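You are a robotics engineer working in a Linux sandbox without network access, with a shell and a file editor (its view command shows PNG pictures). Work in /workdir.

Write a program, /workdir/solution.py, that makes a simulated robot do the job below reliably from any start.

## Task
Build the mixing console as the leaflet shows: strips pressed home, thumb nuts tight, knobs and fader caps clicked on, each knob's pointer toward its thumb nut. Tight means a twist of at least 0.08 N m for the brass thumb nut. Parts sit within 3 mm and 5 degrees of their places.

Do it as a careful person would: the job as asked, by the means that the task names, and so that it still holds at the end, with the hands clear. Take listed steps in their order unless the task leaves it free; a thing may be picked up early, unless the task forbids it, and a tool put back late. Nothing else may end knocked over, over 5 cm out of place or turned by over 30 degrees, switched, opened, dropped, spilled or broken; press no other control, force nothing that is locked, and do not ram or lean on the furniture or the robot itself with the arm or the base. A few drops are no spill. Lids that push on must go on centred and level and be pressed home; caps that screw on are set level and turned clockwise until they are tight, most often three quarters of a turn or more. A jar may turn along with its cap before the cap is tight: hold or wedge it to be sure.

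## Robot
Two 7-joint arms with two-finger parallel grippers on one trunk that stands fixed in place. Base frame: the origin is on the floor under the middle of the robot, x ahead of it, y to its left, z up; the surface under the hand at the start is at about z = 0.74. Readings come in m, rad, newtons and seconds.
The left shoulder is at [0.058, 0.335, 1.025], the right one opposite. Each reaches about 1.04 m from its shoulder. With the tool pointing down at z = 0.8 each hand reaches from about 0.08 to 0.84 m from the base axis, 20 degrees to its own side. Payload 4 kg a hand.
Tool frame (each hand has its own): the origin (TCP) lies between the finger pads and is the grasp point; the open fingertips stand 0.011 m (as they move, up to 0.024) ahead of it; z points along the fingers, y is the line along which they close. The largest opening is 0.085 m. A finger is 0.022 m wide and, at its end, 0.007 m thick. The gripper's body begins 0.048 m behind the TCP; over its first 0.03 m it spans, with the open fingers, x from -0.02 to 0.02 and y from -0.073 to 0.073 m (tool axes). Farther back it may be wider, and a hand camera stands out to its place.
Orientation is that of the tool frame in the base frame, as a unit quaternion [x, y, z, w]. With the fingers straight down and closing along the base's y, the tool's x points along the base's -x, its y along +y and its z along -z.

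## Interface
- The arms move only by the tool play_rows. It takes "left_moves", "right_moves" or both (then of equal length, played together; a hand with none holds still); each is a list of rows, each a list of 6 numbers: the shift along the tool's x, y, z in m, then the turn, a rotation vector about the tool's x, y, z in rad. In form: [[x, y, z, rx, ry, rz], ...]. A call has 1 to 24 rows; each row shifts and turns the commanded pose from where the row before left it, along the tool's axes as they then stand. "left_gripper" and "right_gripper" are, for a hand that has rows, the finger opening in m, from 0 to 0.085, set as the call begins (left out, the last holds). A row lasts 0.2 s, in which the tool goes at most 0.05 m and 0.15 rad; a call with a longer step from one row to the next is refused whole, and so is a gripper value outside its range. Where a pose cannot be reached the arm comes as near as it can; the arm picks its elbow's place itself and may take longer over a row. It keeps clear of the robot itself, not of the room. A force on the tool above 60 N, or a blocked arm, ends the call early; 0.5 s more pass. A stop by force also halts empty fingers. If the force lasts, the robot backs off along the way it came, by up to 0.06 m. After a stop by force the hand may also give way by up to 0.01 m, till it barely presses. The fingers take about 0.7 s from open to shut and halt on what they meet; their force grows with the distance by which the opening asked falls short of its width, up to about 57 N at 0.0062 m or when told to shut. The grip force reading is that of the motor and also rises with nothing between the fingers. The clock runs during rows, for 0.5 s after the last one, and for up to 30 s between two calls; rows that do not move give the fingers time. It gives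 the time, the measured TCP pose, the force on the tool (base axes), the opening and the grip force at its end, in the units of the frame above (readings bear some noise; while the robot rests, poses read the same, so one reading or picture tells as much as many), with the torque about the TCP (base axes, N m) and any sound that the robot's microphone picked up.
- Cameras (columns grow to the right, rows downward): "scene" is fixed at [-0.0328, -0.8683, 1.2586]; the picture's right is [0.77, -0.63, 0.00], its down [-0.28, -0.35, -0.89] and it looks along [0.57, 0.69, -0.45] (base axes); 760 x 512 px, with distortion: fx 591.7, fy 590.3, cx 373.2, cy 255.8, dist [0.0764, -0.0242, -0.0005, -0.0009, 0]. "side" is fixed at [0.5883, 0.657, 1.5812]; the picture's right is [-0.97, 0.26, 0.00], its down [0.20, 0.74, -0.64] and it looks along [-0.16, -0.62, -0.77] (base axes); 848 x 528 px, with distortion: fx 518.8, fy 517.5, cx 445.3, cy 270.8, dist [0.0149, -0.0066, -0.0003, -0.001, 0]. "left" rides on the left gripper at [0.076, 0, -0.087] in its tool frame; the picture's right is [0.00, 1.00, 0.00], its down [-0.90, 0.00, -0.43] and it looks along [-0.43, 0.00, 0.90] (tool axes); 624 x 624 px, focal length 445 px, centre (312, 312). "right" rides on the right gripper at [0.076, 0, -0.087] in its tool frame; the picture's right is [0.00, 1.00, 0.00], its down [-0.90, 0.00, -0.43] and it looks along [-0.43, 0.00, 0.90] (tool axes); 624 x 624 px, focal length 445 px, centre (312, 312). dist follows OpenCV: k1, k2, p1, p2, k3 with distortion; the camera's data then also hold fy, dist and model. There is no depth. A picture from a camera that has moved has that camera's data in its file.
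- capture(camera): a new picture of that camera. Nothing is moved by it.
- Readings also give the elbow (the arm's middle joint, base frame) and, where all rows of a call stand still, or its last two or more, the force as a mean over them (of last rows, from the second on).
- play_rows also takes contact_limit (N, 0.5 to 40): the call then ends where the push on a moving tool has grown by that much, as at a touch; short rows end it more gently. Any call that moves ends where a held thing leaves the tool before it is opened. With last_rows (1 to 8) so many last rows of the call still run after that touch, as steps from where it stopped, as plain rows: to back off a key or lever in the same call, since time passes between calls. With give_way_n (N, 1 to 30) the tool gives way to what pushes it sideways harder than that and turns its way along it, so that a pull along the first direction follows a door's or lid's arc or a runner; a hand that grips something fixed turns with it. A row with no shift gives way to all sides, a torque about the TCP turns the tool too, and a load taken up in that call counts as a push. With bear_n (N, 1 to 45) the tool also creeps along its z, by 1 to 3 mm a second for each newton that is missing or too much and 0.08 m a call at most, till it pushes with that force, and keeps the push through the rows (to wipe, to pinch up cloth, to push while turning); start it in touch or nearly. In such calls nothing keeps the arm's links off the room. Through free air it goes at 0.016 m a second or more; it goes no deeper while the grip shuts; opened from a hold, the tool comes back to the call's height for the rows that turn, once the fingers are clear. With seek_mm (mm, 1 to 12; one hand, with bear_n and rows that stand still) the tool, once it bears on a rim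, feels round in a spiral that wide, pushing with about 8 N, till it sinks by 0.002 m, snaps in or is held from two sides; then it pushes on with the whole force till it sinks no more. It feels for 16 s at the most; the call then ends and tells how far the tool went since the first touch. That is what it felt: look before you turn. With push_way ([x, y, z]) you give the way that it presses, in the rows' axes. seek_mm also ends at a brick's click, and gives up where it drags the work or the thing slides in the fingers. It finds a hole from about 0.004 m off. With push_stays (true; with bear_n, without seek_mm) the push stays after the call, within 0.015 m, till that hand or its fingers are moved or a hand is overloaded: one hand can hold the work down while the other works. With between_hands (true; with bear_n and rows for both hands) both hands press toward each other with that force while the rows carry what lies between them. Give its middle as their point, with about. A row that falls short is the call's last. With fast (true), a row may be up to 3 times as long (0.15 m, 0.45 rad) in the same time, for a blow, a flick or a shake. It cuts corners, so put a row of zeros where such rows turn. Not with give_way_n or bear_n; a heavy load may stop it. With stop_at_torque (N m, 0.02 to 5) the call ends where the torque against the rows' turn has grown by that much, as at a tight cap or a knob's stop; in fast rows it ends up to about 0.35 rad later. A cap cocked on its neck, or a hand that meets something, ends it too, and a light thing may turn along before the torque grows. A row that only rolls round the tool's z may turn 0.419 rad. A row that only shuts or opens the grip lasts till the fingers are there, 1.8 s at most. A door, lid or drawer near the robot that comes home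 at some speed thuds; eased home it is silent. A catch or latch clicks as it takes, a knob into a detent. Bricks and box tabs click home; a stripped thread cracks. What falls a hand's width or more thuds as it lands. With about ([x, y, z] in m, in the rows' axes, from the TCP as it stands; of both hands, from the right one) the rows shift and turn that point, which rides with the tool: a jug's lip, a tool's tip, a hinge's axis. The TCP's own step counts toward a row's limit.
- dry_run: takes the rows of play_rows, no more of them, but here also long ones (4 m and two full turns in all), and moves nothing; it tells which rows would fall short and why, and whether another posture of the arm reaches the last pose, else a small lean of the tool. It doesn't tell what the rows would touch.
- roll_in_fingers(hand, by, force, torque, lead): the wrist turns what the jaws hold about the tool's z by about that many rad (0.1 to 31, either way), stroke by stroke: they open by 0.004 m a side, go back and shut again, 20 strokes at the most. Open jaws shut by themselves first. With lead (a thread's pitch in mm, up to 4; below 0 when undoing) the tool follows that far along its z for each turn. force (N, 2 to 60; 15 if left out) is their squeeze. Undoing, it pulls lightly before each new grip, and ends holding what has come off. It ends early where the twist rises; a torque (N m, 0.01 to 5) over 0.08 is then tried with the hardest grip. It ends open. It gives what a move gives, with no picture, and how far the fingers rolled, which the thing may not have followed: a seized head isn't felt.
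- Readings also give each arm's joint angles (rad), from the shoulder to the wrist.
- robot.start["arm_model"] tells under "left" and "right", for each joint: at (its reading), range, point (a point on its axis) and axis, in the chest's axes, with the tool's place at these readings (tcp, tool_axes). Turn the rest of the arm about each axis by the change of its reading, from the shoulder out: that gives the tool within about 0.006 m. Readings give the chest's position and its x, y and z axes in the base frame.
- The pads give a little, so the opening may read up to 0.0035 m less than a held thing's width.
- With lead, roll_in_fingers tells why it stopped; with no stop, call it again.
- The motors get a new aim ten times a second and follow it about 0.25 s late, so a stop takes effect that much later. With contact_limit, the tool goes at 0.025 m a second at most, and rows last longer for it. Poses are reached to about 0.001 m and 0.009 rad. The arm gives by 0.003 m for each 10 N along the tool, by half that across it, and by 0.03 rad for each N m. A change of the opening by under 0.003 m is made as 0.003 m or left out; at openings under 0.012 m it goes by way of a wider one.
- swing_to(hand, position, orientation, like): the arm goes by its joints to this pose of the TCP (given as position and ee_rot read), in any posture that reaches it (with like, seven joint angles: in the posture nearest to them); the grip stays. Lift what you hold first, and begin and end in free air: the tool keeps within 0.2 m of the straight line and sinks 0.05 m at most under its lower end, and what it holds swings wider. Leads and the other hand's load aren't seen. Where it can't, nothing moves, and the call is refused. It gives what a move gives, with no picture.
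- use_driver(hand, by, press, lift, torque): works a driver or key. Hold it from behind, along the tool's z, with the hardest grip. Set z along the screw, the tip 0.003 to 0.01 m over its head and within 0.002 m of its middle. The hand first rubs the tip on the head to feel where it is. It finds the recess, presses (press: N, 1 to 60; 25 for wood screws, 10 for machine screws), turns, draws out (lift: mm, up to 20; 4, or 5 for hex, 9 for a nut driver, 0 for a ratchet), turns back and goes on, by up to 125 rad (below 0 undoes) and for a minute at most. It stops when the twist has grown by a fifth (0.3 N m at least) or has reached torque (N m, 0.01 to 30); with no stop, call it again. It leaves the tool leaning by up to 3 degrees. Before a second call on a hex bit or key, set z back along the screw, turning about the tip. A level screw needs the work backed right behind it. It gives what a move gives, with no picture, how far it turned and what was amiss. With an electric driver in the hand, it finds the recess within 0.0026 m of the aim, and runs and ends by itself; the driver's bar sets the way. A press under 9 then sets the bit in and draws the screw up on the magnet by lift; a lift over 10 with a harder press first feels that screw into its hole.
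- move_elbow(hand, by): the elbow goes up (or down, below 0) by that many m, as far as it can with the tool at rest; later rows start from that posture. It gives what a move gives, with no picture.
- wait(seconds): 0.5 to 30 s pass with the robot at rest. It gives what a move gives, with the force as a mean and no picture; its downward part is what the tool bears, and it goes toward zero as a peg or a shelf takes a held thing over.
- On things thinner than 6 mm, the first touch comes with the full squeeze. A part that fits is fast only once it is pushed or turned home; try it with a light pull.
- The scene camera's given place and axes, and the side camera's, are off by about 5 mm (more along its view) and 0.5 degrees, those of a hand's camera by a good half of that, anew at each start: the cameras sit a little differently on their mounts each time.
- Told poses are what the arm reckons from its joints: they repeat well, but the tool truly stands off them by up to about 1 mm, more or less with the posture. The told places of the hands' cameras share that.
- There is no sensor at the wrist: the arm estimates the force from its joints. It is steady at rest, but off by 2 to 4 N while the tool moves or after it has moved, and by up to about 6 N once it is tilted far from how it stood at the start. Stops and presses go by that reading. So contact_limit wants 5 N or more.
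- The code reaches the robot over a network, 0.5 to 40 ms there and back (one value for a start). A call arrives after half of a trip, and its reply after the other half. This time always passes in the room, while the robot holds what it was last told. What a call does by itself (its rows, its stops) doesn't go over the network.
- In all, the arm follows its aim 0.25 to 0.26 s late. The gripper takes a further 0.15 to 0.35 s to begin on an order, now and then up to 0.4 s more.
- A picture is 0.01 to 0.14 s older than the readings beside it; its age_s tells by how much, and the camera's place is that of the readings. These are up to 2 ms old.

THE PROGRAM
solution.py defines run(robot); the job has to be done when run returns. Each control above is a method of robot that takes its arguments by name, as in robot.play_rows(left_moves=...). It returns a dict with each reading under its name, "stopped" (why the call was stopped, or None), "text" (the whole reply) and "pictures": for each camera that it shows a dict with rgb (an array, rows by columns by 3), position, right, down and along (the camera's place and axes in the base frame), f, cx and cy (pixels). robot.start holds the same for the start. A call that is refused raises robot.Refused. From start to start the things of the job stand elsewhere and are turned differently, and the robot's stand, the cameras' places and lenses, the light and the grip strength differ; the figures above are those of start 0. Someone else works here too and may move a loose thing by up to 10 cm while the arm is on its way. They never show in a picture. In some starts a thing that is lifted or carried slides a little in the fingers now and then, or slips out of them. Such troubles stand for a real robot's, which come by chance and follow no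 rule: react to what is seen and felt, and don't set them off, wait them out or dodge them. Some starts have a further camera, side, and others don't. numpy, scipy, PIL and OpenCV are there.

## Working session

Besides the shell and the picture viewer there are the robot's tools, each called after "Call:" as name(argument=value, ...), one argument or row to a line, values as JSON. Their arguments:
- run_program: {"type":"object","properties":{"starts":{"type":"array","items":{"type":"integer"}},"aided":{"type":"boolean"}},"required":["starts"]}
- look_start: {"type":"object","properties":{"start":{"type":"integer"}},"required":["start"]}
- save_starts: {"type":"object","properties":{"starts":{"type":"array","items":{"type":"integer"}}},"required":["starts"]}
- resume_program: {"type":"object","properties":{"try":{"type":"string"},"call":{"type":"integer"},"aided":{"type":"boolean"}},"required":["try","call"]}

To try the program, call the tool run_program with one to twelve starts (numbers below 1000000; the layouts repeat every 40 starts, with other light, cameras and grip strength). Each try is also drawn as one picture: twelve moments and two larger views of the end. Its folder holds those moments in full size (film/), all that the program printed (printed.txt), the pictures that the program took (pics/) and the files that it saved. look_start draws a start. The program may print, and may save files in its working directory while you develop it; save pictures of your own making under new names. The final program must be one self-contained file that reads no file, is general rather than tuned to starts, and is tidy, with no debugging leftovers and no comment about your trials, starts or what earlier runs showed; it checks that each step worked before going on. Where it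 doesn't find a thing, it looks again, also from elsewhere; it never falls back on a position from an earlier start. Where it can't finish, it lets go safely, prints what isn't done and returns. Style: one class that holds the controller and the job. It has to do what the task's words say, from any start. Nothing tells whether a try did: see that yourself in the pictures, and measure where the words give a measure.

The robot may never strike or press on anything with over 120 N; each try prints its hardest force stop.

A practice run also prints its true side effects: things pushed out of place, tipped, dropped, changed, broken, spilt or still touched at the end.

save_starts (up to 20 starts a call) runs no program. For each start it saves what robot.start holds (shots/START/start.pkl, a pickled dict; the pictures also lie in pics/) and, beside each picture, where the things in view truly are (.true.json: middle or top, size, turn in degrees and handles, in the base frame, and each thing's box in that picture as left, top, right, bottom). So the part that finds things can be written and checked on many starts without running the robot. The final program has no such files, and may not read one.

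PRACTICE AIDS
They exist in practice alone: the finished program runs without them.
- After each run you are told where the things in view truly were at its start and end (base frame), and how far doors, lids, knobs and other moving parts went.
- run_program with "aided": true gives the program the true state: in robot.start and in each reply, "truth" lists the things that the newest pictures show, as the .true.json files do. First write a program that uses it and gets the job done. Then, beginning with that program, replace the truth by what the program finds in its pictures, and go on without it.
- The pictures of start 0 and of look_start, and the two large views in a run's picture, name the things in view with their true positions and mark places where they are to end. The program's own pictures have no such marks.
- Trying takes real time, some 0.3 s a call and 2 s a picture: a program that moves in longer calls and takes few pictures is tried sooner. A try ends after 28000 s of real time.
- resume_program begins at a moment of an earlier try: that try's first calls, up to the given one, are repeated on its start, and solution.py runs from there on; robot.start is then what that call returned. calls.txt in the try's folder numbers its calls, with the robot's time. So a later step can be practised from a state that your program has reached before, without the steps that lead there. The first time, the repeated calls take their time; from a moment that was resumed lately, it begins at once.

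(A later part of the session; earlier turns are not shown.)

```bash
cd /workdir; ls dev src; wc -l src/*.py; awk 'length>120 {print FILENAME": "FNR": "length}' src/*.py
```

```text
dev:
ba.py
base.py
build.py
cal0.pkl
chk.py
colstat.py
crop.py
crop2.py
crops.py
cross.py
dims.py
exp_phys.py
exp_phys2.py
exp_phys3.py
exp_survey.py
heldviews.pkl
knobs.pkl
knobviews.pkl
known0.pkl
known1.pkl
known10.pkl
known11.pkl
known2.pkl
known3.pkl
known4.pkl
known5.pkl
known6.pkl
known7.pkl
known8.pkl
known9.pkl
layouts.py
m.png
m1.py
m2.png
m2.py
m3.py
m4.py
m_askew.py
m_res.py
m_strips.py
meas.py
mont.py
o.png
pick.py
reach.py
s5312.pkl
s5396.pkl
sh.py
sheet.py
sheet0.png
sheet1.png
sheet2.png
sheet2.py
sheet3.png
sheet3.py
show.sh
sol_017.py
solution_027.py
solution_030.py
solution_034.py
src_025
src_v1
stops.py
summ.py
t1.py
t10.py
t11.py
t12.py
t13.py
t14.py
t15.py
t16.py
t17.py
t18.py
t19.py
t2.py
t20.py
t21.py
t22.py
t23.py
t24.py
t25.py
t26.py
t27.py
t28.py
t29.py
t3.py
t30.py
t31.py
t32.py
t33.py
t34.py
t4.py
t5.py
t6.py
t7.py
t8.py
t9.py
vt.py
wrap.py
x1.py
x2.py
x3.py
x4.py
x5.py

src:
a_shapes.py
b_vision.py
c_find.py
d_plan.py
e_job.py
   329 src/a_shapes.py
   167 src/b_vision.py
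   468 src/c_find.py
   362 src/d_plan.py
   716 src/e_job.py
  2042 total
src/c_find.py: 205: 122
```

```bash
cd /workdir; cat src/c_find.py
```

```text
# Finding things

# How strongly a pixel of each sort (table, own colour, other colour, grey, wood, dark) speaks for a paint.
EVIDENCE = {GREY: (-1.5, -1, -2, 1.5, -1, 0.4), MIRROR: (-0.3, -1, -2, 1.2, -1, 0.5), STEEL: (-0.5, -1, -1, 1, -1, 0),
            WOOD: (-1, -2, -2, -1, 2, 0), DARK: (-2, -1, -1, -0.3, -0.5, 1), BLACK: (-1, -0.3, -0.3, 0.3, -0.3, 1),
            WHITE: (0, -1, -1, 0.5, -1, -1), **{colour: (-2, 5, -3, -1, -1, -0.7) for colour in COLOURS}}


@lru_cache(maxsize=None)
def evidence_table():
    table = np.zeros((HAND + 1, DARK + 1))
    for paint, (plain, own, other, *rest) in EVIDENCE.items():
        table[paint] = [plain, *(own if colour == paint else other for colour in COLOURS), *rest]
    return table


def patch(view, points, count):
    """About so many pixels, in a grid that covers the points as the view shows them."""
    pixels = project(view, points)
    low, high = np.clip(pixels.min(0), 0, view.size - 1), np.clip(pixels.max(0), 0, view.size - 1)
    step = max(0.7, np.sqrt(np.prod(high - low) / count))
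    grid = np.meshgrid(*(np.arange(a, b + 0.01, step) for a, b in zip(low, high)))
    return np.stack(grid, -1), step


def scorer(view, points, others, count=2500):
    """A function that tells how well a thing near the points explains the view, in square centimetres."""
    pixels, step = patch(view, points, count)
    eye, pixels = view.frame[:3, 3], pixels.reshape(-1, 2)
    rays, sorts = rays_through(view, pixels), view.sorts[nearest(view, pixels)]
    free_length, behind, _ = cast(eye, rays, [view.hand, *others])
    table = evidence_table()

    def score(thing):
        length, paint, owner = cast(eye, rays, [thing])
        shown = (owner == 0) & (length < free_length) & (behind != PAPER)
        gain = table[paint[shown], sorts[shown]] - np.maximum(table[behind[shown], sorts[shown]], 0)
        return float(gain @ (length[shown] * step / view.focal * 100) ** 2)
    return score


def cube(centre, half):
    return centre + np.array(list(product((-1, 1), repeat=3))) * half


def blobs(mask):
    """The patches in a mask: their outlines, areas, centres, and the middles of their thickest parts."""
    mask = cv2.morphologyEx(mask.astype(np.uint8), cv2.MORPH_CLOSE, np.ones((3, 3), np.uint8))
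    found = []
    for outline in cv2.findContours(mask, cv2.RETR_EXTERNAL, cv2.CHAIN_APPROX_SIMPLE)[0]:
        if cv2.contourArea(outline) < 25:
            continue
        moments = cv2.moments(cv2.convexHull(outline))
        left, top, width, height = cv2.boundingRect(outline)
        depth = cv2.distanceTransform(np.pad(mask[top:top + height, left:left + width], 1), cv2.DIST_L2, 3)
        found.append(SimpleNamespace(
            outline=outline[:, 0].astype(float), area=moments["m00"], thickness=2 * depth.max(),
            centre=np.array([moments["m10"], moments["m01"]]) / moments["m00"],
            core=np.argwhere(depth >= 0.75 * depth.max()).mean(0)[::-1] + [left - 1, top - 1]))
    return found


def scale_at(view, point):
    """The size in m of a pixel at a point."""
    return (point - view.frame[:3, 3]) @ view.frame[:3, 2] / view.focal


def find_console(views):
    """The console, from any two of its coloured bay labels that lie the right way apart."""
    guesses = []
    for view in views:
        labels = [(colour, on_level(view, blob.centre, TABLE_Z + 50.5 * MM), blob.area)
                  for colour in COLOURS for blob in blobs(view.sorts == colour)]
        labels = [(colour, place) for colour, place, area in labels
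                  if 250e-6 < area * scale_at(view, place) ** 2 < 800e-6]
        for (first, a), (second, b) in combinations(labels, 2):
            if first != second and abs(np.linalg.norm(b - a) - (BAY_X[second] - BAY_X[first]) * MM) < 5 * MM:
                axes = yawed(np.arctan2(b[1] - a[1], b[0] - a[0]))
                label = np.array([(BAY_X[first] + BAY_X[second]) / 2, -91.7, 50.5]) * MM
                guess = make_thing("console", None, pose(axes, (a + b) / 2 - axes @ label))
                guesses.append((scorer(view, apply(guess.frame, guess.shape.corners), [])(guess), guess))
    score, console = max(guesses, key=lambda guess: guess[0], default=(0, None))
    return console if score > 100 else None


def find_leaflet(views, others):
    """The leaflet, from the line along which its white board stands on the table."""
    cell, half = 4 * MM, 170
    plan = np.stack([*np.meshgrid(*[np.arange(-half, half + 1) * cell] * 2), np.full((2 * half + 1,) * 2, TABLE_Z)], -1)
    plan[..., 0] += 0.7
    total, seen = np.zeros(plan.shape[:2], np.float32), np.zeros(plan.shape[:2], np.float32)
    for view in views:
        pixels, eye = project(view, plan), view.frame[:3, 3]
        shown = inside(view, pixels)
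        shown[shown] = cast(eye, unit(plan[shown] - eye), [view.hand, *others])[2] < 0
        white = (view.sorts == GREY) & (view.tones[..., 0] > -0.45)
        total += shown * sample(white.astype(np.float32) - (view.sorts == TABLE), pixels)
        seen += shown
    whiteness, best = total / np.maximum(seen, 1), (1.1, None)
    x, y = np.meshgrid(*[np.arange(-65, 66) * cell] * 2)
    for yaw in np.radians(np.arange(-180, 0.1, 1.5)):
        across, back = np.abs(x * np.cos(yaw) + y * np.sin(yaw)), y * np.cos(yaw) - x * np.sin(yaw)
        board = (across < LEAFLET_WIDTH / 2) & (np.abs(back - 0.008) < 0.008)
        front = (across < LEAFLET_WIDTH / 2) & (np.abs(back + 0.008) < 0.008)
        beside = (np.abs(across - LEAFLET_WIDTH / 2 - 0.02) < 0.02) & (np.abs(back - 0.008) < 0.008)
        pattern = (board / board.sum() - 0.4 * front / front.sum() - 0.6 * beside / beside.sum()).astype(np.float32)
        _, score, _, (column, row) = cv2.minMaxLoc(cv2.filter2D(whiteness, -1, pattern, borderType=cv2.BORDER_CONSTANT))
        if score > best[0]:
            frame = pose(yawed(yaw) @ rotation([-LEAFLET_LEAN, 0, 0]), plan[row, column])
            best = score, make_thing("leaflet", None, frame)
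    return best[1]


def stray_masks(view, others):
    """For each colour: the pixels that show it although none of the known things accounts for that."""
    grid = np.stack(np.meshgrid(*(np.arange(1.0, size, 3) for size in view.size)), -1)
    paints = cast(view.frame[:3, 3], rays_through(view, grid.reshape(-1, 2)), [view.hand, *others])[1]
    paints = np.kron(paints.reshape(grid.shape[:2]), np.ones((3, 3), int))[:view.size[1], :view.size[0]]
    bridge = int(np.clip(9 * MM / scale_at(view, on_level(view, view.centre, DECK_Z)), 3, 31)) | 1
    masks = {}
    for colour in COLOURS:
        known = np.isin(paints, (colour, PAPER, BRASS if colour == YELLOW else colour))
        known |= (paints == WOOD) & (view.tones[..., 1] < 0.7) & (colour == RED)
        stray = (view.sorts == colour) & (cv2.dilate(known.astype(np.uint8), np.ones((7, 7), np.uint8)) == 0)
        stray = cv2.morphologyEx(stray.astype(np.uint8), cv2.MORPH_OPEN, np.ones((2, 2), np.uint8))
        stray = cv2.morphologyEx(stray, cv2.MORPH_CLOSE, cv2.getStructuringElement(cv2.MORPH_ELLIPSE, (bridge, bridge)))
        masks[colour] = (stray > 0) & (view.sorts == colour)
    return masks


def level_under(view, pixel, height, console):
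    """The level on which a thing lies that shows at a pixel with a point this high: the table or the console."""
    local = apply(inverse(console.frame), on_level(view, pixel, DECK_Z + height))
    return DECK_Z if (np.abs(local - console.shape.centre) < console.shape.half)[:2].all() else TABLE_Z


def triangulate(views, colour, place, others):
    """The point near a place at which all views show the most of a stray colour; None if there is none."""
    span = np.arange(-0.05, 0.051, 2.5 * MM)
    grid = np.stack(np.meshgrid(place[0] + span, place[1] + span, TABLE_Z + 0.065 + 1.2 * span), -1)
    grid, votes = grid.reshape(len(span), -1, 3), 1.0
    for view in views:
        stray = stray_masks(view, others)[colour].astype(np.float32)
        density = cv2.GaussianBlur(stray, (0, 0), 5 * MM / scale_at(view, place))
        votes = votes * (0.1 + sample(density, project(view, grid)))
    best = grid.reshape(-1, 3)[votes.argmax()]
    crest = (votes > 0.85 * votes.max()) & (np.linalg.norm(grid - best, axis=-1) < 0.02)
    return grid[crest].mean(0) if votes.max() ** (1 / len(views)) > 0.35 else None


def climb(thing, score, steps):
    """Moves a thing for as long as its score rises, by three shifts and three turns of these sizes at most."""
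    best = score(thing)
    moves = np.kron(np.diag(steps)[np.flatnonzero(steps)], [[1], [-1]])
    for share in (1, 0.5, 0.25):
        for _ in range(4):
            before = best
            for move in moves * share:
                other = turned(thing, move[3:], handle(thing), move[:3])
                value = score(other)
                if value > best:
                    best, thing = value, other
            if best == before:
                break
    return thing


def end_for_end(strip):
    return turned(strip, np.pi * strip.frame[:3, 2], handle(strip))


def strip_scorer(views, place, others):
    scores = [scorer(view, cube(place, [0.125, 0.125, 0.05]), others, 3500) for view in views]
    return lambda strip: sum(score(strip) for score in scores)


def strip_at(colour, axes, pixel, view, level):
    """A strip that rests on a level with its tab at a pixel."""
    strip = resting("strip", colour, axes, np.zeros(2), level)
    return moved(strip, shifted(strip.frame, on_level(view, pixel, handle(strip)[2]) - handle(strip)))


def best_strip(guesses, views, others, steps):
    """The best that some guesses of a strip's pose lead to, either way round, with its score."""
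    found = []
    for strip in guesses:
        near = [view for view in views if inside(view, project(view, handle(strip)), -40)]
        score = strip_scorer(near, handle(strip), others)
        strip = climb(strip, score, steps)
        strip = max(strip, climb(end_for_end(strip), score, steps), key=score)
        found.append((score(strip), strip))
    return max(found, key=lambda guess: guess[0], default=(0, None))


def find_strip(views, colour, others):
    """A loose strip, from the patches of its colour that may be its tab; the others begin with the console."""
    guesses = []
    for view in views:
        for blob in blobs(stray_masks(view, others)[colour]):
            level = level_under(view, blob.core, 35 * MM, others[0])
            place = on_level(view, blob.core, level + 35 * MM)
            metal = np.isin(view.sorts[nearest(view, patch(view, cube(place, 0.025), 400)[0])], (GREY, DARK))
            if not (4 * MM < blob.thickness * scale_at(view, place) < 30 * MM and metal.mean() > 0.1 and on_table(place)):
                continue
            score = strip_scorer([view], place, others)
            for underside in undersides("strip"):
                strips = [strip_at(colour, yawed(yaw) @ lying_on(underside), blob.core, view, level)
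                          for yaw in np.radians(range(0, 360, 12))]
                guesses.append(max(((score(strip), strip) for strip in strips), key=lambda guess: guess[0]))
    guesses = [strip for _, strip in sorted(guesses, key=lambda guess: -guess[0])[:4]]
    score, strip = best_strip(guesses, views, others, [4 * MM, 4 * MM, 0, 0, 0, 0.05])
    if score < 25:
        return None
    strip.sure = clearance(strip) < MM
    return strip


def inspect_strip(views, colour, place, others):
    """A strip in any pose with its tab near a place, from close views of it; None if there is none."""
    tab = triangulate(views, colour, place, others)
    if tab is None:
        return None
    guesses, score = [], strip_scorer(views, tab, others)
    for yaw, pitch, lie in product(range(0, 360, 15), (-15, 0, 15), range(-84, 85, 28)):
        strip = make_thing("strip", colour, pose(Rotation.from_euler("ZXY", [yaw, pitch, lie], True).as_matrix()))
        guesses.append(moved(strip, shifted(strip.frame, tab - handle(strip))))
    value, strip = best_strip(sorted(guesses, key=score)[-4:], views, others, [3 * MM] * 3 + [0.08] * 3)
    fit = fit_edges(views, [strip], others, [0.004] * 3 + [0.06] * 3, (12, 8, 5, 3))
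    return moved(strip, fit.frame) if value > 25 and fit.share > 0.4 else None


def examine_strip(view, strip, others):
    """A strip near its pose in the map, measured in a close view; None if it does not lie so."""
    fit = fit_edges([view], [strip], others, [0.006, 0.006, 0.001, 0.005, 0.005, 0.08], (16, 9, 5, 3))
    seen, score = moved(strip, fit.frame), strip_scorer([view], handle(strip), others)
    agrees = fit.count > 30 and fit.share > (0.45 if fit.count > 60 else 0.65)
    return seen if agrees and score(seen) > max(score(end_for_end(seen)), 0) else None


def faces(part, eye, rays):
    """For rays toward a small part: whether each hits it, the paint there, and the surface's normal."""
    solids, axes = part.shape.solids, part.frame[:3, :3]
    origin, local = (eye - part.frame[:3, 3]) @ axes, rays @ axes
    lengths = ray_lengths(origin, local, solids[:, :3], solids[:, 3:6], solids[:, 6] > 0)
    first, length = solids[lengths.argmin(1)], lengths.min(1)
    hit = np.isfinite(length)
    offset = origin + local * np.where(hit, length, 0)[:, None] - first[:, :3]
    normal = np.sign(offset) * (np.abs(offset) > first[:, 3:6] - 1e-6)
    flank = (first[:, 6] > 0) & (normal[:, 2] == 0)
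    normal[flank, :2] = offset[flank, :2] / first[flank, 3:4]
    return hit, first[:, 7], normal * hit[:, None]


def view_meter(view, centre, colour, others):
    """A function that tells how badly a small part at about this centre matches one view, from 0 up.

    The part's shading, its marks and each kind of ground are filled with the tones that suit them best.
    The share of the picture's variation that is then left counts, and so does a wrong hue.
    """
    pixels, step = patch(view, cube(centre, [0.016, 0.016, 0.012]), 1700)
    eye, rays = view.frame[:3, 3], rays_through(view, pixels.reshape(-1, 2))
    free_length, behind, _ = cast(eye, rays, [view.hand, *others])
    usable = free_length > np.linalg.norm(centre - eye) - 5 * MM
    if usable.sum() < 300:
        return lambda part: 1.0
    tones = sample(view.tones, pixels).reshape(-1, 3)[usable] * [0.3, 1, 1]
    coloured = view.sorts[nearest(view, pixels)][usable] == colour
    grounds = behind[:, None] == np.unique(behind[usable])

    def filled(regions):
        regions = regions.reshape(*pixels.shape[:2], -1).astype(np.float32)
        regions = cv2.GaussianBlur(regions, (0, 0), max(0.4, 1.1 / step)).reshape(len(rays), -1)[usable]
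        return regions, np.linalg.solve(regions.T @ regions + 0.05 * np.eye(regions.shape[1]), regions.T @ tones)

    regions, fills = filled(grounds)
    variation = max(np.sum((regions @ fills - tones) ** 2), 1e-6)

    def mismatch(part):
        hit, paint, normal = faces(part, eye, rays)
        marks = np.c_[hit & (paint == WHITE), hit & (paint == BLACK)]
        regions, fills = filled(np.c_[marks, hit, normal, grounds & ~hit[:, None]])
        fills[:2] *= fills[:2, :1] * [[1], [-1]] > 0
        body = (regions[:, 2] > 0.9) & coloured
        if body.sum() < 0.07 * regions[:, 2].sum() + 5:
            return 1.0
        off_hue = np.abs(tones[body].mean(0) - TONES[part.colour or BRASS])[1] * (0.6 if colour == YELLOW else 0.1)
        return float(np.sum((regions @ fills - tones) ** 2) / variation + off_hue)
    return mismatch


def mismatch_meter(views, centre, colour, others):
    meters = [view_meter(view, centre, colour, others) for view in views]
    return lambda part: sum(meter(part) for meter in meters) / len(meters)


def spun(part, angle):
    return moved(part, part.frame @ pose(yawed(angle)))


def aim_pointer(views, knob):
    """The knob, turned about its axis to where the views show its pointer."""
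    form, turns, ridge = PARTS[knob.kind], np.radians(np.arange(0, 360, 3)), 0
    line = np.array([[side, form.width * share, form.height + 0.3] for side in (0, -2.2, 2.2)
                     for share in np.linspace(0.15, 0.38, 7)]) * MM
    points = np.array([apply(spun(knob, turn).frame, line) for turn in turns])
    contrast = unit(TONES[BLACK if knob.colour == YELLOW else WHITE] - TONES[knob.colour])
    for view in views:
        facing = max(0, unit(view.frame[:3, 3] - middle(knob)) @ knob.frame[:3, 2])
        marked = (sample(view.tones, project(view, points)) @ contrast).reshape(len(turns), 3, -1)
        ridge += facing * np.mean(marked[:, 0] - 0.5 * marked[:, 1:].mean(1) - 0.5 * marked[:, 1:].max(1), axis=1)
    return spun(knob, turns[ridge.argmax()])


def collar_doubt(views, part):
    """How much close views speak against a standing nut's way up: only its underside shows a collar."""
    if part.kind != "nut" or abs(part.frame[2, 2]) < 0.9:
        return 0
    radii, axes = np.linspace(5, 8.5, 15) * MM, part.frame[:3, :3] * np.sign(part.frame[2, 2])
    spokes = np.array([axes @ yawed(angle)[:, 0] for angle in np.radians(range(0, 360, 10))])
    face = middle(part) + 7.3 * MM * axes[:, 2] + radii[:, None, None] * spokes
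    shades = np.array([sample(view.tones, project(view, face))[..., 0] for view in views])
    ringed = np.percentile(detrend(shades, axis=1).std(1), 75, axis=1) > 0.025
    return 0.12 * np.mean(ringed == (part.frame[2, 2] > 0))


def part_guesses(views, colour, kinds, place, level, others, postures=None):
    """For each kind of small part and each of its postures: the pose at a place that suits the views best."""
    mismatch, guesses = mismatch_meter(views, place, colour, others), []
    adrift = len(views) > 1 and level > TABLE_Z
    for kind in kinds:
        for underside in undersides(kind)[:postures]:
            turns = kind == "cap" or underside[2] == 0
            parts = [resting(kind, None if kind == "nut" else colour, yawed(yaw) @ lying_on(underside), place, level)
                     for yaw in np.radians(range(0, 180, 15) if turns else [0])]
            steps = [MM, MM, MM * adrift, 0.12 * adrift, 0.12 * adrift, 0.12 * turns]
            part = min(parts, key=mismatch)
            for half_turn in range(2 if underside[2] == 0 else 1):
                part = climb(turned(part, np.pi * half_turn * UP, middle(part)), lambda other: -mismatch(other), steps)
                guess = aim_pointer(views, part) if "knob" in kind else part
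                guess.doubt = mismatch(guess) + (0 if postures else collar_doubt(views, guess))
                guesses.append(guess)
    return sorted(guesses, key=lambda guess: guess.doubt)


def part_blobs(view, others):
    """The stray patches of colour that may be whole small parts; the others begin with the console."""
    found, eye = [], view.frame[:3, 3]
    for colour, mask in stray_masks(view, others).items():
        for blob in blobs(mask):
            blob.colour, blob.level = colour, level_under(view, blob.centre, 9 * MM, others[0])
            blob.place = on_level(view, blob.centre, blob.level + 9 * MM)
            size = scale_at(view, blob.place)
            length, paint, owner = cast(eye, rays_through(view, blob.outline), [view.hand, *others])
            hidden = (length < np.linalg.norm(blob.place - eye) - 0.01) | (paint == BLACK) & (owner == 1)
            if (120e-6 < blob.area * size ** 2 < 1100e-6 and np.ptp(blob.outline, axis=0).max() * size < 45 * MM
                    and inside(view, blob.outline, 2).all() and hidden.mean() < 0.2 and on_table(blob.place)):
                found.append(blob)
    return found


def on_table(place):
    return 0.2 < place[0] < 1.15 and abs(place[1]) < 0.75


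def identify(view, blob, kinds, others):
    """The small part that a view shows at a patch; it is sure if it plainly stands on the table."""
    part = part_guesses([view], blob.colour, kinds, blob.place, blob.level, others, 1)[0]
    part.sure = part.doubt < 0.3 and blob.level == TABLE_Z
    part.doubt += range_doubt(view, blob.place)
    return part


def range_doubt(view, place):
    return 0.5 * np.linalg.norm(place - view.frame[:3, 3])


def inspect_part(views, colour, kinds, place, others):
    """A small part in any pose near a place, from close views of it; None if there is none."""
    centre = triangulate(views, colour, place, others)
    if centre is None:
        return None
    level = TABLE_Z if centre[2] < TABLE_Z + 0.02 else centre[2] - 9 * MM
    part = part_guesses(views, colour, kinds, centre, level, others)[0]
    if part.kind != "cap" and not is_upright(part):
        part = spun(part, np.arctan2(part.frame[2, 0], -part.frame[2, 1]))
    return part if part.doubt < 0.6 else None


def is_gone(view, part, things):
    """Whether a view shows that a loose part is no longer where the map has it."""
    others = [thing for thing in things if thing is not part]
    near = np.linalg.norm(middle(part) - view.frame[:3, 3]) < 0.55
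    if not near or not inside(view, project(view, middle(part))) or visible_share(view, part, others) < 0.75:
        return False
    if part.kind == "strip":
        return scorer(view, apply(part.frame, part.shape.corners), others)(part) < 0
    pixels = nearest(view, project(view, apply(part.frame, part.shape.surface)))
    glaring = part.kind == "nut" and np.ptp(view.tones[pixels][:, 0]) > 0.8
    return np.mean(view.sorts[pixels] == (part.colour or YELLOW)) < 0.08 and not glaring


def examine_part(view, part, kinds, others):
    """A small part near its pose in the map, measured in a close view; None if it does not lie so."""
    colour, place = part.colour or YELLOW, middle(part)
    if is_upright(part) and clearance(part) < MM:
        places = [blob.place for blob in part_blobs(view, others) if blob.colour == colour]
        places = [place] + [other for other in places if 2.5 * MM < np.linalg.norm(other - place) < 0.015]
        guesses = [part_guesses([view], colour, kinds, other, TABLE_Z, others)[0] for other in places]
        seen = min(guesses, key=lambda guess: guess.doubt)
        if seen.kind != part.kind or not is_upright(seen) or seen.doubt > 0.45:
            return None
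        turn = np.arctan2(*(seen.frame[:3, :2].T @ part.frame[:3, 0])[::-1])
        seen = spun(seen, {"nut": turn, "cap": np.pi * (abs(turn) > np.pi / 2)}.get(seen.kind, 0))
    else:
        mismatch = mismatch_meter([view], place, colour, others)
        seen = climb(part, lambda other: -mismatch(other), [MM, MM, 0, 0, 0, 0])
        if mismatch(seen) > 0.7:
            return None
    fit = fit_edges([view], [seen], others, [0.002, 0.002, 0, 0, 0, 0.1 * (seen.kind != "nut")], (5, 3))
    return moved(part, fit.frame)


def repointed(view, part):
    """A knob turned to where a view shows its pointer, if that is far from where it was taken to be."""
    if "knob" not in part.kind:
        return part
    aimed = aim_pointer([view], part)
    return aimed if aimed.frame[:3, 0] @ part.frame[:3, 0] < np.cos(0.25) else part


def trued(view, part, fit):
    """The fit of a part; that of a knob is made finer by the direction in which its pointer runs."""
    if "knob" not in part.kind:
        return fit
    form = PARTS[part.kind]
    across, along = np.meshgrid(np.linspace(-2.6, 2.6, 53), np.linspace(1.5, form.width / 2 - 2, 12))
    points = apply(fit.frame, np.stack([across, along, np.full_like(across, form.height + 0.3)], -1) * MM)
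    rgb = sample(view.rgb, project(view, points))
    marked = rgb @ (np.median(rgb[:, 23:30], (0, 1)) - np.median(rgb[:, [0, 1, 2, -3, -2, -1]], (0, 1)))
    marked -= np.maximum(marked[:, :3].mean(1), marked[:, -3:].mean(1))[:, None]
    middles = np.average(across, 1, np.maximum(marked - 0.15 * marked.max(1, keepdims=True), 1e-6))
    slant = -theilslopes(middles, along[:, 0])[0]
    return moved(fit, fit.frame @ pose(yawed(slant))) if abs(slant) < 0.08 else fit


def fit_in_hand(view, part, others):
    """Measures a held part, which may have slid or turned a little between the fingers."""
    axes = view.hand.frame[:3, :3]
    if part.kind == "strip":
        fits = [fit_edges([view], [moved(part, shifted(part.frame, slide * MM * axes[:, 0]))], others,
                          [0.002, 0.001, 0.001, 0.01, 0.03, 0.01], (12, 6, 3), axes) for slide in (0, -5, 5, -10, 10)]
        best = max(fits, key=lambda fit: fit.share)
        return best if best.share > max(0.85, fits[0].share + 0.025) else fits[0]
    turn = {"nut": 0, "cap": 0.01}.get(part.kind, 0.08)
    for _ in range(6):
        fit = fit_edges([view], [part], others, [0.002, 0.0005, 0, 0, 0, turn], (10, 5, 3), axes)
        part = moved(part, fit.frame)
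        if abs(fit.shift[5]) < 0.035:
            break
    return trued(view, part, fit)


def fit_seated(view, part, others):
    """Measures a part that should be in its seat."""
    slack = [MM, MM, MM, 0, 0, 0.15 * (part.kind != "nut")]
    return trued(view, part, fit_edges([view], [repointed(view, part)], others, slack, (8, 5, 3, 3)))
```

```bash
cd /workdir; cat src/e_job.py | sed -n 1,380p
```

```text
# The job

# Left-hand poses (x, y, z, forward lean, spin) from which its camera covers its half of the bench.
SURVEY = ((0.60, 0.14, 1.12, 0.12, 0.0), (0.63, 0.35, 1.12, 0.12, 0.45), (0.44, 0.34, 1.15, -0.15, 0.6))
SEARCH_SPOTS = [(x, y) for row, y in enumerate((0.5, 0.17, -0.17, -0.5)) for x in (0.35, 0.6, 0.85)[::(-1) ** row]]
ELBOW_UP = [0.0, 0.5, 0.0, 1.5, 0.0, 1.2, 2.2]
GRIPPED_PUSH, FULL_PUSH = 27.0, 47.0  # N; under more than the first, a small part slides between the fingers.
PUSH_GIVE = 0.65 * MM  # The most that the arm gives for each newton.
GRIP_GIVE = 0.08  # rad by which the console lags behind the fingers that turn it.
NUT_TORQUE = 0.16  # N m, twice what counts as tight.
POINTER_SLACK = 0.04  # rad
MOST_TILT = 0.2  # rad by which a part that is to be fitted may have tipped between the fingers.
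PATIENCE = 4500.0  # s after which nothing is tried any more.
OVERREACH = 3.5 * MM  # A grasp that turns a small part over is shallow, so the hand aims a little past it.


def name_of(kind, bay):
    return f"thumb nut of the {COLOURS[bay]} strip" if kind == "nut" else f"{COLOURS[bay]} {kind}"


def family(kind, colour):
    """What a part has in common with those that it may be mistaken for."""
    return hue(kind, colour), kind == "strip"


def without(things, thing):
    return [other for other in things if other is not thing]


def is_near(frame, other, distance, angle):
    change = inverse(frame) @ other
    return np.linalg.norm(change[:3, 3]) < distance and np.linalg.norm(rotation_vector(change[:3, :3])) < angle


class ConsoleBuilder:
    """Drives the two arms, one at a time, and keeps a map of where every thing is."""

    def __init__(self, robot):
        self.robot, self.state = robot, robot.start
        self.hand = None
        self.snaps = 0  # How many more snaps than pops were heard since a part was brought to its seat.
        self.popped = False  # Whether a fit was heard to come loose.
        self.mounts, self.tones = {hand: np.eye(4) for hand in HANDS}, {}
        self.console = self.leaflet = self.bench = self.held = None
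        self.loose, self.fitted = [], {}
        self.lead = None  # Where a part was last lost from the map.
        self.blanks = []  # Places where a close look showed nothing.
        self.misgrips = []  # Tool poses at which a grip failed.

    # Moving

    def call(self, control, **arguments):
        self.state = getattr(self.robot, control)(**arguments)
        heard = "".join(line for line in self.state["text"].splitlines() if line.startswith("heard"))
        self.snaps += heard.count("snap") - heard.count("pop")
        self.popped |= "pop" in heard
        return self.state

    def tool(self):
        axes = Rotation.from_quat(self.state[self.hand + "_ee_rot"]).as_matrix()
        return pose(axes, self.state[self.hand + "_position"])

    def roll(self, hand):
        return self.state[hand + "_joint angles"][6] * (1 if hand == "left" else -1)

    def opening(self):
        return round(max(self.state[self.hand + "_width"], 0), 3)

    def force(self):
        return np.array(self.state[self.hand + "_wrist_force"])

    def play(self, rows, opening=None, **options):
        """Plays rows on the working hand, in as many calls as they need; False if it was stopped."""
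        if opening is not None:
            options[self.hand + "_gripper"] = float(opening)
        for first in range(0, len(rows), 24):
            options[self.hand + "_moves"] = np.array(rows[first:first + 24], float).tolist()
            stopped = self.call("play_rows", **options)["stopped"]
            self.check_hold()
            if stopped:
                return False
        return True

    def check_hold(self):
        """Raises if the held part has left the fingers or turned over between them."""
        gone = "left the tool" in self.state["text"] or self.opening() < 3 * MM
        if self.held and (gone or abs(self.opening() - self.held.width) > 3 * MM):
            kind, self.held.width, self.held.sure = self.held.kind, self.opening(), False
            if gone:
                self.held = None
                self.lose_track(self.tool()[:3, 3])
            raise RuntimeError(f"the {kind} has slipped")

    def glide(self, frames, opening=None, stride=0.048, **options):
        """Moves the tool straight from pose to pose; False if it was stopped."""
        rows, here = [], self.tool()
        for frame in frames:
            shift, turn = frame[:3, 3] - here[:3, 3], rotation_vector(here[:3, :3].T @ frame[:3, :3])
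            count = int(max(np.linalg.norm(shift) / stride, np.linalg.norm(turn) / 0.148)) + 1
            rows += [np.r_[shift @ here[:3, :3] @ rotation(turn * i / count), turn] / count for i in range(count)]
            here = frame
        return self.play(rows, opening, **options)

    def nudge(self, shift):
        """Shifts the tool's aim, which a blocked tool turns into a push."""
        return self.play([np.r_[shift @ self.tool()[:3, :3], 0, 0, 0]])

    def settle(self, frame):
        """Brings the tool to a pose nearby, as exactly as it will go across the fingers."""
        for _ in range(3):
            self.glide([frame])
            frame = backed(frame, (inverse(self.tool()) @ frame)[2, 3])
            if is_near(self.tool(), frame, 0.3 * MM, 0.005):
                break

    def feel(self, frame, limit=6.0, stride=0.004):
        """Moves slowly to a pose; False if the tool met something on the way."""
        return self.glide([frame], stride=stride, contact_limit=limit)

    def grip(self, opening):
        self.play([np.zeros(6)], opening)

    def load(self, opening=0):
        """Points on the hand and on what it holds, in the tool's frame."""
        points = shape("hand", max(self.opening(), opening)).surface
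        if not self.held:
            return points
        return np.vstack([points, apply(self.held.frame, self.held.shape.surface) + sag(self.held) * UP])

    def floor(self):
        """A plan of the heights over the table that the hand and its load have to keep."""
        heights = height_plan(self.assembly() + self.loose if self.console else [])
        return np.maximum(cv2.dilate(heights, np.ones((9, 9), np.uint8)) + 0.009, 0.026 if self.held else 0.095)

    def travel(self, goal, opening=None):
        """Takes the tool to a pose by a route over all things, and checks that it got there."""
        for attempt in range(2):
            if attempt or self.state[self.hand + "_joint angles"][1] < 0:
                self.straighten()
            route = plan_route(self.hand, self.tool(), goal, self.roll(self.hand), self.load(opening or 0),
                               self.floor(), [self.leaflet] if self.leaflet else [], self.held is not None)
            if route and not self.glide(route, opening, 0.034 if self.held else 0.048):
                raise RuntimeError("the hand met something on its way")
            if is_near(self.tool(), goal, 5 * MM, 0.04):
                return
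        raise RuntimeError("the hand did not get to where it was sent")

    def straighten(self):
        """Brings the arm into the posture that the plans assume, high over the bench."""
        side = np.sign(SHOULDERS[self.hand][1])
        frame = tool_frame([0.56, side * 0.3, 1.1, 0, 0, side * 0.9])
        self.glide([shifted(self.tool(), np.clip(frame[2, 3] - self.tool()[2, 3], 0, 0.15) * UP)])
        self.call("swing_to", hand=self.hand, position=frame[:3, 3].tolist(), like=ELBOW_UP,
                  orientation=Rotation.from_matrix(frame[:3, :3]).as_quat().tolist())

    def park(self):
        """Takes the working hand out to its own side."""
        place = np.array([0.47, np.sign(SHOULDERS[self.hand][1]) * 0.6, 0.98])
        self.travel(vantage(self.hand, place, 0, np.clip(self.roll(self.hand), -1.5, 1.5), []))

    def use(self, hand):
        if self.hand not in (None, hand):
            self.park()
        self.hand = hand

    def effort(self, hand, frames):
        """A cost for getting a hand to poses, and for gripping where that has failed before."""
        repeats = sum(np.abs((frames - failed) * [1, 1, 1, 25]).max((-1, -2)) < 0.3 for failed in self.misgrips)
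        return 0.8 * (hand != self.hand) + 0.1 * np.abs(posture(hand, frames).roll - self.roll(hand)) + 4 * repeats

    # Looking

    def assembly(self):
        return [self.console] + [moved(part, self.console.frame @ part.frame) for part in self.fitted.values()]

    def fixed(self):
        return self.assembly() + ([self.leaflet] if self.leaflet else [])

    def large_things(self):
        return self.fixed() + [part for part in self.loose if part.kind == "strip"]

    def picture(self):
        picture = self.robot.capture(camera=self.hand)["pictures"][self.hand]
        return picture, make_thing("hand", self.opening(), self.tool())

    def look(self):
        picture, hand = self.picture()
        return make_view(picture, self.mounts[self.hand], self.tones[self.hand], hand)

    def look_at(self, point, distance, roll):
        """A view of a place by whichever hand has the easier way there, or None."""
        frames = {hand: vantage(hand, point, distance, roll, self.large_things())
                  for hand in ([self.hand] if self.held else HANDS)}
        hands = [hand for hand in frames if frames[hand] is not None]
        if not hands:
            return None
        self.use(min(hands, key=lambda hand: self.effort(hand, frames[hand]) + 8 * frames[hand][2, 2]))
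        self.travel(frames[self.hand], None if self.held else 0.085)
        return self.look()

    def rolls(self):
        """Wrist rolls for views from three sides, the nearest first."""
        return np.array([2.1, 0, -2.1]) * np.copysign(1, self.roll(self.hand))

    def sweep(self, hand, poses, ahead):
        """Views of the bench from one hand; they also give the table's tone in its camera."""
        self.hand, side = hand, np.sign(SHOULDERS[hand][1])
        shots = [self.picture()]
        for x, y, z, lean, spin in poses:
            self.travel(tool_frame([x + ahead, side * y, z, 0, -lean, side * spin]), 0.085)
            shots.append(self.picture())
        self.tones[hand] = table_tone([picture for picture, _ in shots])
        return [make_view(picture, self.mounts[hand], self.tones[hand], fingers) for picture, fingers in shots]

    def calibrate(self, hand, views):
        """Finds how the hand's camera really sits, from views of the console at three wrist rolls."""
        self.use(hand)
        views = list(views)
        for distance in (0.17, 0.22):
            for roll in self.rolls():
                frame = vantage(hand, middle(self.console) + 0.02 * UP, distance, roll, self.fixed())
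                if frame is not None:
                    self.travel(frame)
                    views.append(self.look())
            fit = fit_edges(views, [self.console], [], [0.006, 0.006, 0, 0, 0, 0.02], (16, 9, 5, 3),
                            mount_slack=[0.005] * 3 + [0.01] * 3)
            if fit.share > 0.45:
                self.console, self.mounts[hand] = moved(self.console, fit.frame), self.mounts[hand] @ fit.mount
                return [moved(view, view.frame @ fit.mount) for view in views]
        raise RuntimeError(f"the {hand} camera's views of the console do not agree")

    def survey(self):
        """Finds the console and the leaflet, calibrates the cameras and maps the parts."""
        for ahead in (0, -0.06):
            views = {"right": self.sweep("right", SURVEY, ahead), "left": self.sweep("left", SURVEY[::-1], ahead)}
            self.console = find_console(views["left"] + views["right"])
            if self.console:
                break
            self.park()
        else:
            raise RuntimeError("the console is not in sight")
        self.leaflet = find_leaflet(views["left"] + views["right"], [self.console])
        self.hand = "right"
        self.take_in(self.calibrate("left", views["left"]) + self.calibrate("right", views["right"]))
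        self.search(SEATS, rolls=(0,))
        corners = np.vstack([apply(thing.frame, thing.shape.corners) for thing in [self.console, *self.loose]])
        self.bench = cv2.convexHull(corners[:, :2].astype(np.float32))[:, 0].astype(float)

    def wanted(self, colour):
        """The kinds of small part that show in a colour and are still to be fitted."""
        return [kind for kind in PARTS
                if any(hue(kind, bay) == colour and (kind, bay) not in self.fitted for bay in COLOURS)]

    def candidates(self, kind, bay):
        """The parts in the map that would do for a seat: those on the console first, then the nearest."""
        parts = [part for part in self.loose if part.sure and part.kind == kind and part.colour in (bay, None)]
        return sorted(parts, key=lambda part: np.linalg.norm(middle(part) - self.tool()[:3, 3]) - 100 * clearance(part))

    def surplus(self, kind, bay):
        """How many more parts of a sort the map holds than are still needed."""
        bays = COLOURS if kind == "nut" else [bay]
        return len(self.candidates(kind, bay)) - sum((kind, other) not in self.fitted for other in bays)

    def lose_track(self, place):
        self.lead, self.blanks = place, []

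    def take_in(self, views):
        """Brings the map up to date: forgets parts that are gone, and adds or corrects those in view."""
        for view in views:
            self.loose = [part for part in self.loose if not is_gone(view, part, self.fixed() + self.loose)]
        for colour in set(COLOURS) - {thing.colour for thing in self.large_things() if thing.kind == "strip"}:
            strip = find_strip(views, colour, self.large_things())
            self.loose += [strip] if strip else []
        for view in views:
            for blob in part_blobs(view, self.large_things()):
                old = [part for part in self.loose if family(part.kind, part.colour) == (blob.colour, False)
                       and np.linalg.norm((middle(part) - blob.place)[:2]) < 0.015]
                fresh = all(np.linalg.norm(blank - blob.place) > 0.015 for blank in self.blanks)
                clearer = all(part.doubt > 0.05 + range_doubt(view, blob.place) for part in old)
                if self.wanted(blob.colour) and fresh and clearer:
                    new = identify(view, blob, self.wanted(blob.colour), self.large_things())
                    if all(new.doubt < part.doubt for part in old):
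                        self.loose = reduce(without, old, self.loose) + [new]

    def inspect(self, part):
        """Looks closely at a doubtful part from three sides, and corrects the map."""
        place, colour, is_strip = handle(part), *family(part.kind, part.colour)
        rolls = [*self.rolls(), *self.rolls()[::-2] / 2]
        looks = (self.look_at(place, distance + 0.06 * is_strip, roll) for distance in (0.1, 0.18) for roll in rolls)
        views = list(islice(filter(None, looks), 3))
        self.loose = without(self.loose, part)
        others, seen = self.fixed() + [other for other in self.loose if other.sure], None
        if views and is_strip:
            seen = inspect_strip(views, colour, place, others)
        elif views and self.wanted(colour):
            seen = inspect_part(views, colour, self.wanted(colour), place, others)
        if seen is None:
            self.blanks.append(place)
            return
        seen.sure, seen.doubt = True, 0
        self.loose = [other for other in self.loose if np.linalg.norm(handle(other) - handle(seen)) > 0.012] + [seen]

    def clear_doubts(self, seats):
        """Inspects what may be mistaken in the map while parts for these seats are lacking; False if some still are."""
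        while True:
            lacking = {family(*seat) for seat in seats if self.surplus(*seat) < 0}
            suspects = [part for part in self.loose if family(part.kind, part.colour) in lacking
                        and (not part.sure or part.doubt > 0 and self.surplus(part.kind, part.colour) > 0)]
            if not suspects:
                return not lacking
            self.inspect(min(suspects, key=lambda part: (part.sure, np.linalg.norm(middle(part) - self.tool()[:3, 3]))))

    def search(self, seats, rolls=(0, 2.1, -2.1)):
        """Looks for lacking parts: round the place where one was lost, then over the whole bench from other sides."""
        looks = list(product(rolls, SEARCH_SPOTS))
        if self.lead is not None:
            near = sorted(SEARCH_SPOTS, key=lambda spot: np.linalg.norm(spot - self.lead[:2]))[:3]
            looks = [*product(self.rolls(), [self.lead[:2]]), *product(rolls, near), *looks]
        for roll, spot in looks:
            if self.clear_doubts(seats):
                return
            view = self.look_at(np.r_[spot, TABLE_Z], 0.26, roll)
            if view is not None:
                self.take_in([view])
        self.clear_doubts(seats)

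    def locate_console(self, view):
        """Measures the console's pose anew; False if the view does not show it where it was."""
        others = self.loose + ([moved(self.held, view.hand.frame @ self.held.frame)] if self.held else [])
        fit = fit_edges([view], self.assembly(), others, [0.003, 0.003, 0.001, 0, 0, 0.01], (12, 6, 3))
        if fit.count < 80 or fit.share < 0.42:
            return False
        self.console = moved(self.console, fit.frame)
        return True

    def recover_console(self):
        """Looks at the console from afar, in case it has moved."""
        for roll in self.rolls():
            view = self.look_at(middle(self.console), 0.28, roll)
            found, mapped = view and find_console([view]), self.console
            if found:
                found = moved(found, shifted(found.frame, UP * (TABLE_Z - found.frame[2, 3])))
                self.console = mapped if is_near(found.frame, mapped.frame, 5 * MM, 0.04) else found
                if self.locate_console(view):
                    return self.take_in([] if self.held else [view])
                self.console = mapped
        raise RuntimeError("the console is not where it was")

    def examine(self, part):
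        """Measures a loose part from where the hand is; None if it does not lie as the map has it."""
        view, others = self.look(), self.fixed() + without(self.loose, part)
        if part.kind == "strip":
            seen = examine_strip(view, part, others)
        else:
            seen = examine_part(view, part, self.wanted(hue(part.kind, part.colour)), others)
        if seen is None:
            part.sure, part.doubt = False, 0
            self.lose_track(handle(part))
        else:
            seen.doubt = 0
            self.loose = without(self.loose, part) + [seen]
        self.take_in([view])
        return seen

    # Handling

    def pick(self, part, plan):
        """Grips a part; False if it lies otherwise than planned, so that a new plan is needed."""
        self.use(plan.hand)
        grasp, expected = plan.grasp, part.frame @ plan.grasp.frame
        self.travel(backed(expected, HOVER), grasp.opening)
        part = self.examine(part)
        if part is None:
            self.misgrips.append(expected)
        if part is None or not is_near(expected, part.frame @ grasp.frame, 0.012, 0.25):
            return False
        frame = part.frame @ grasp.frame
        if part.kind != "strip" and len(grasp.rests) > 1:
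```

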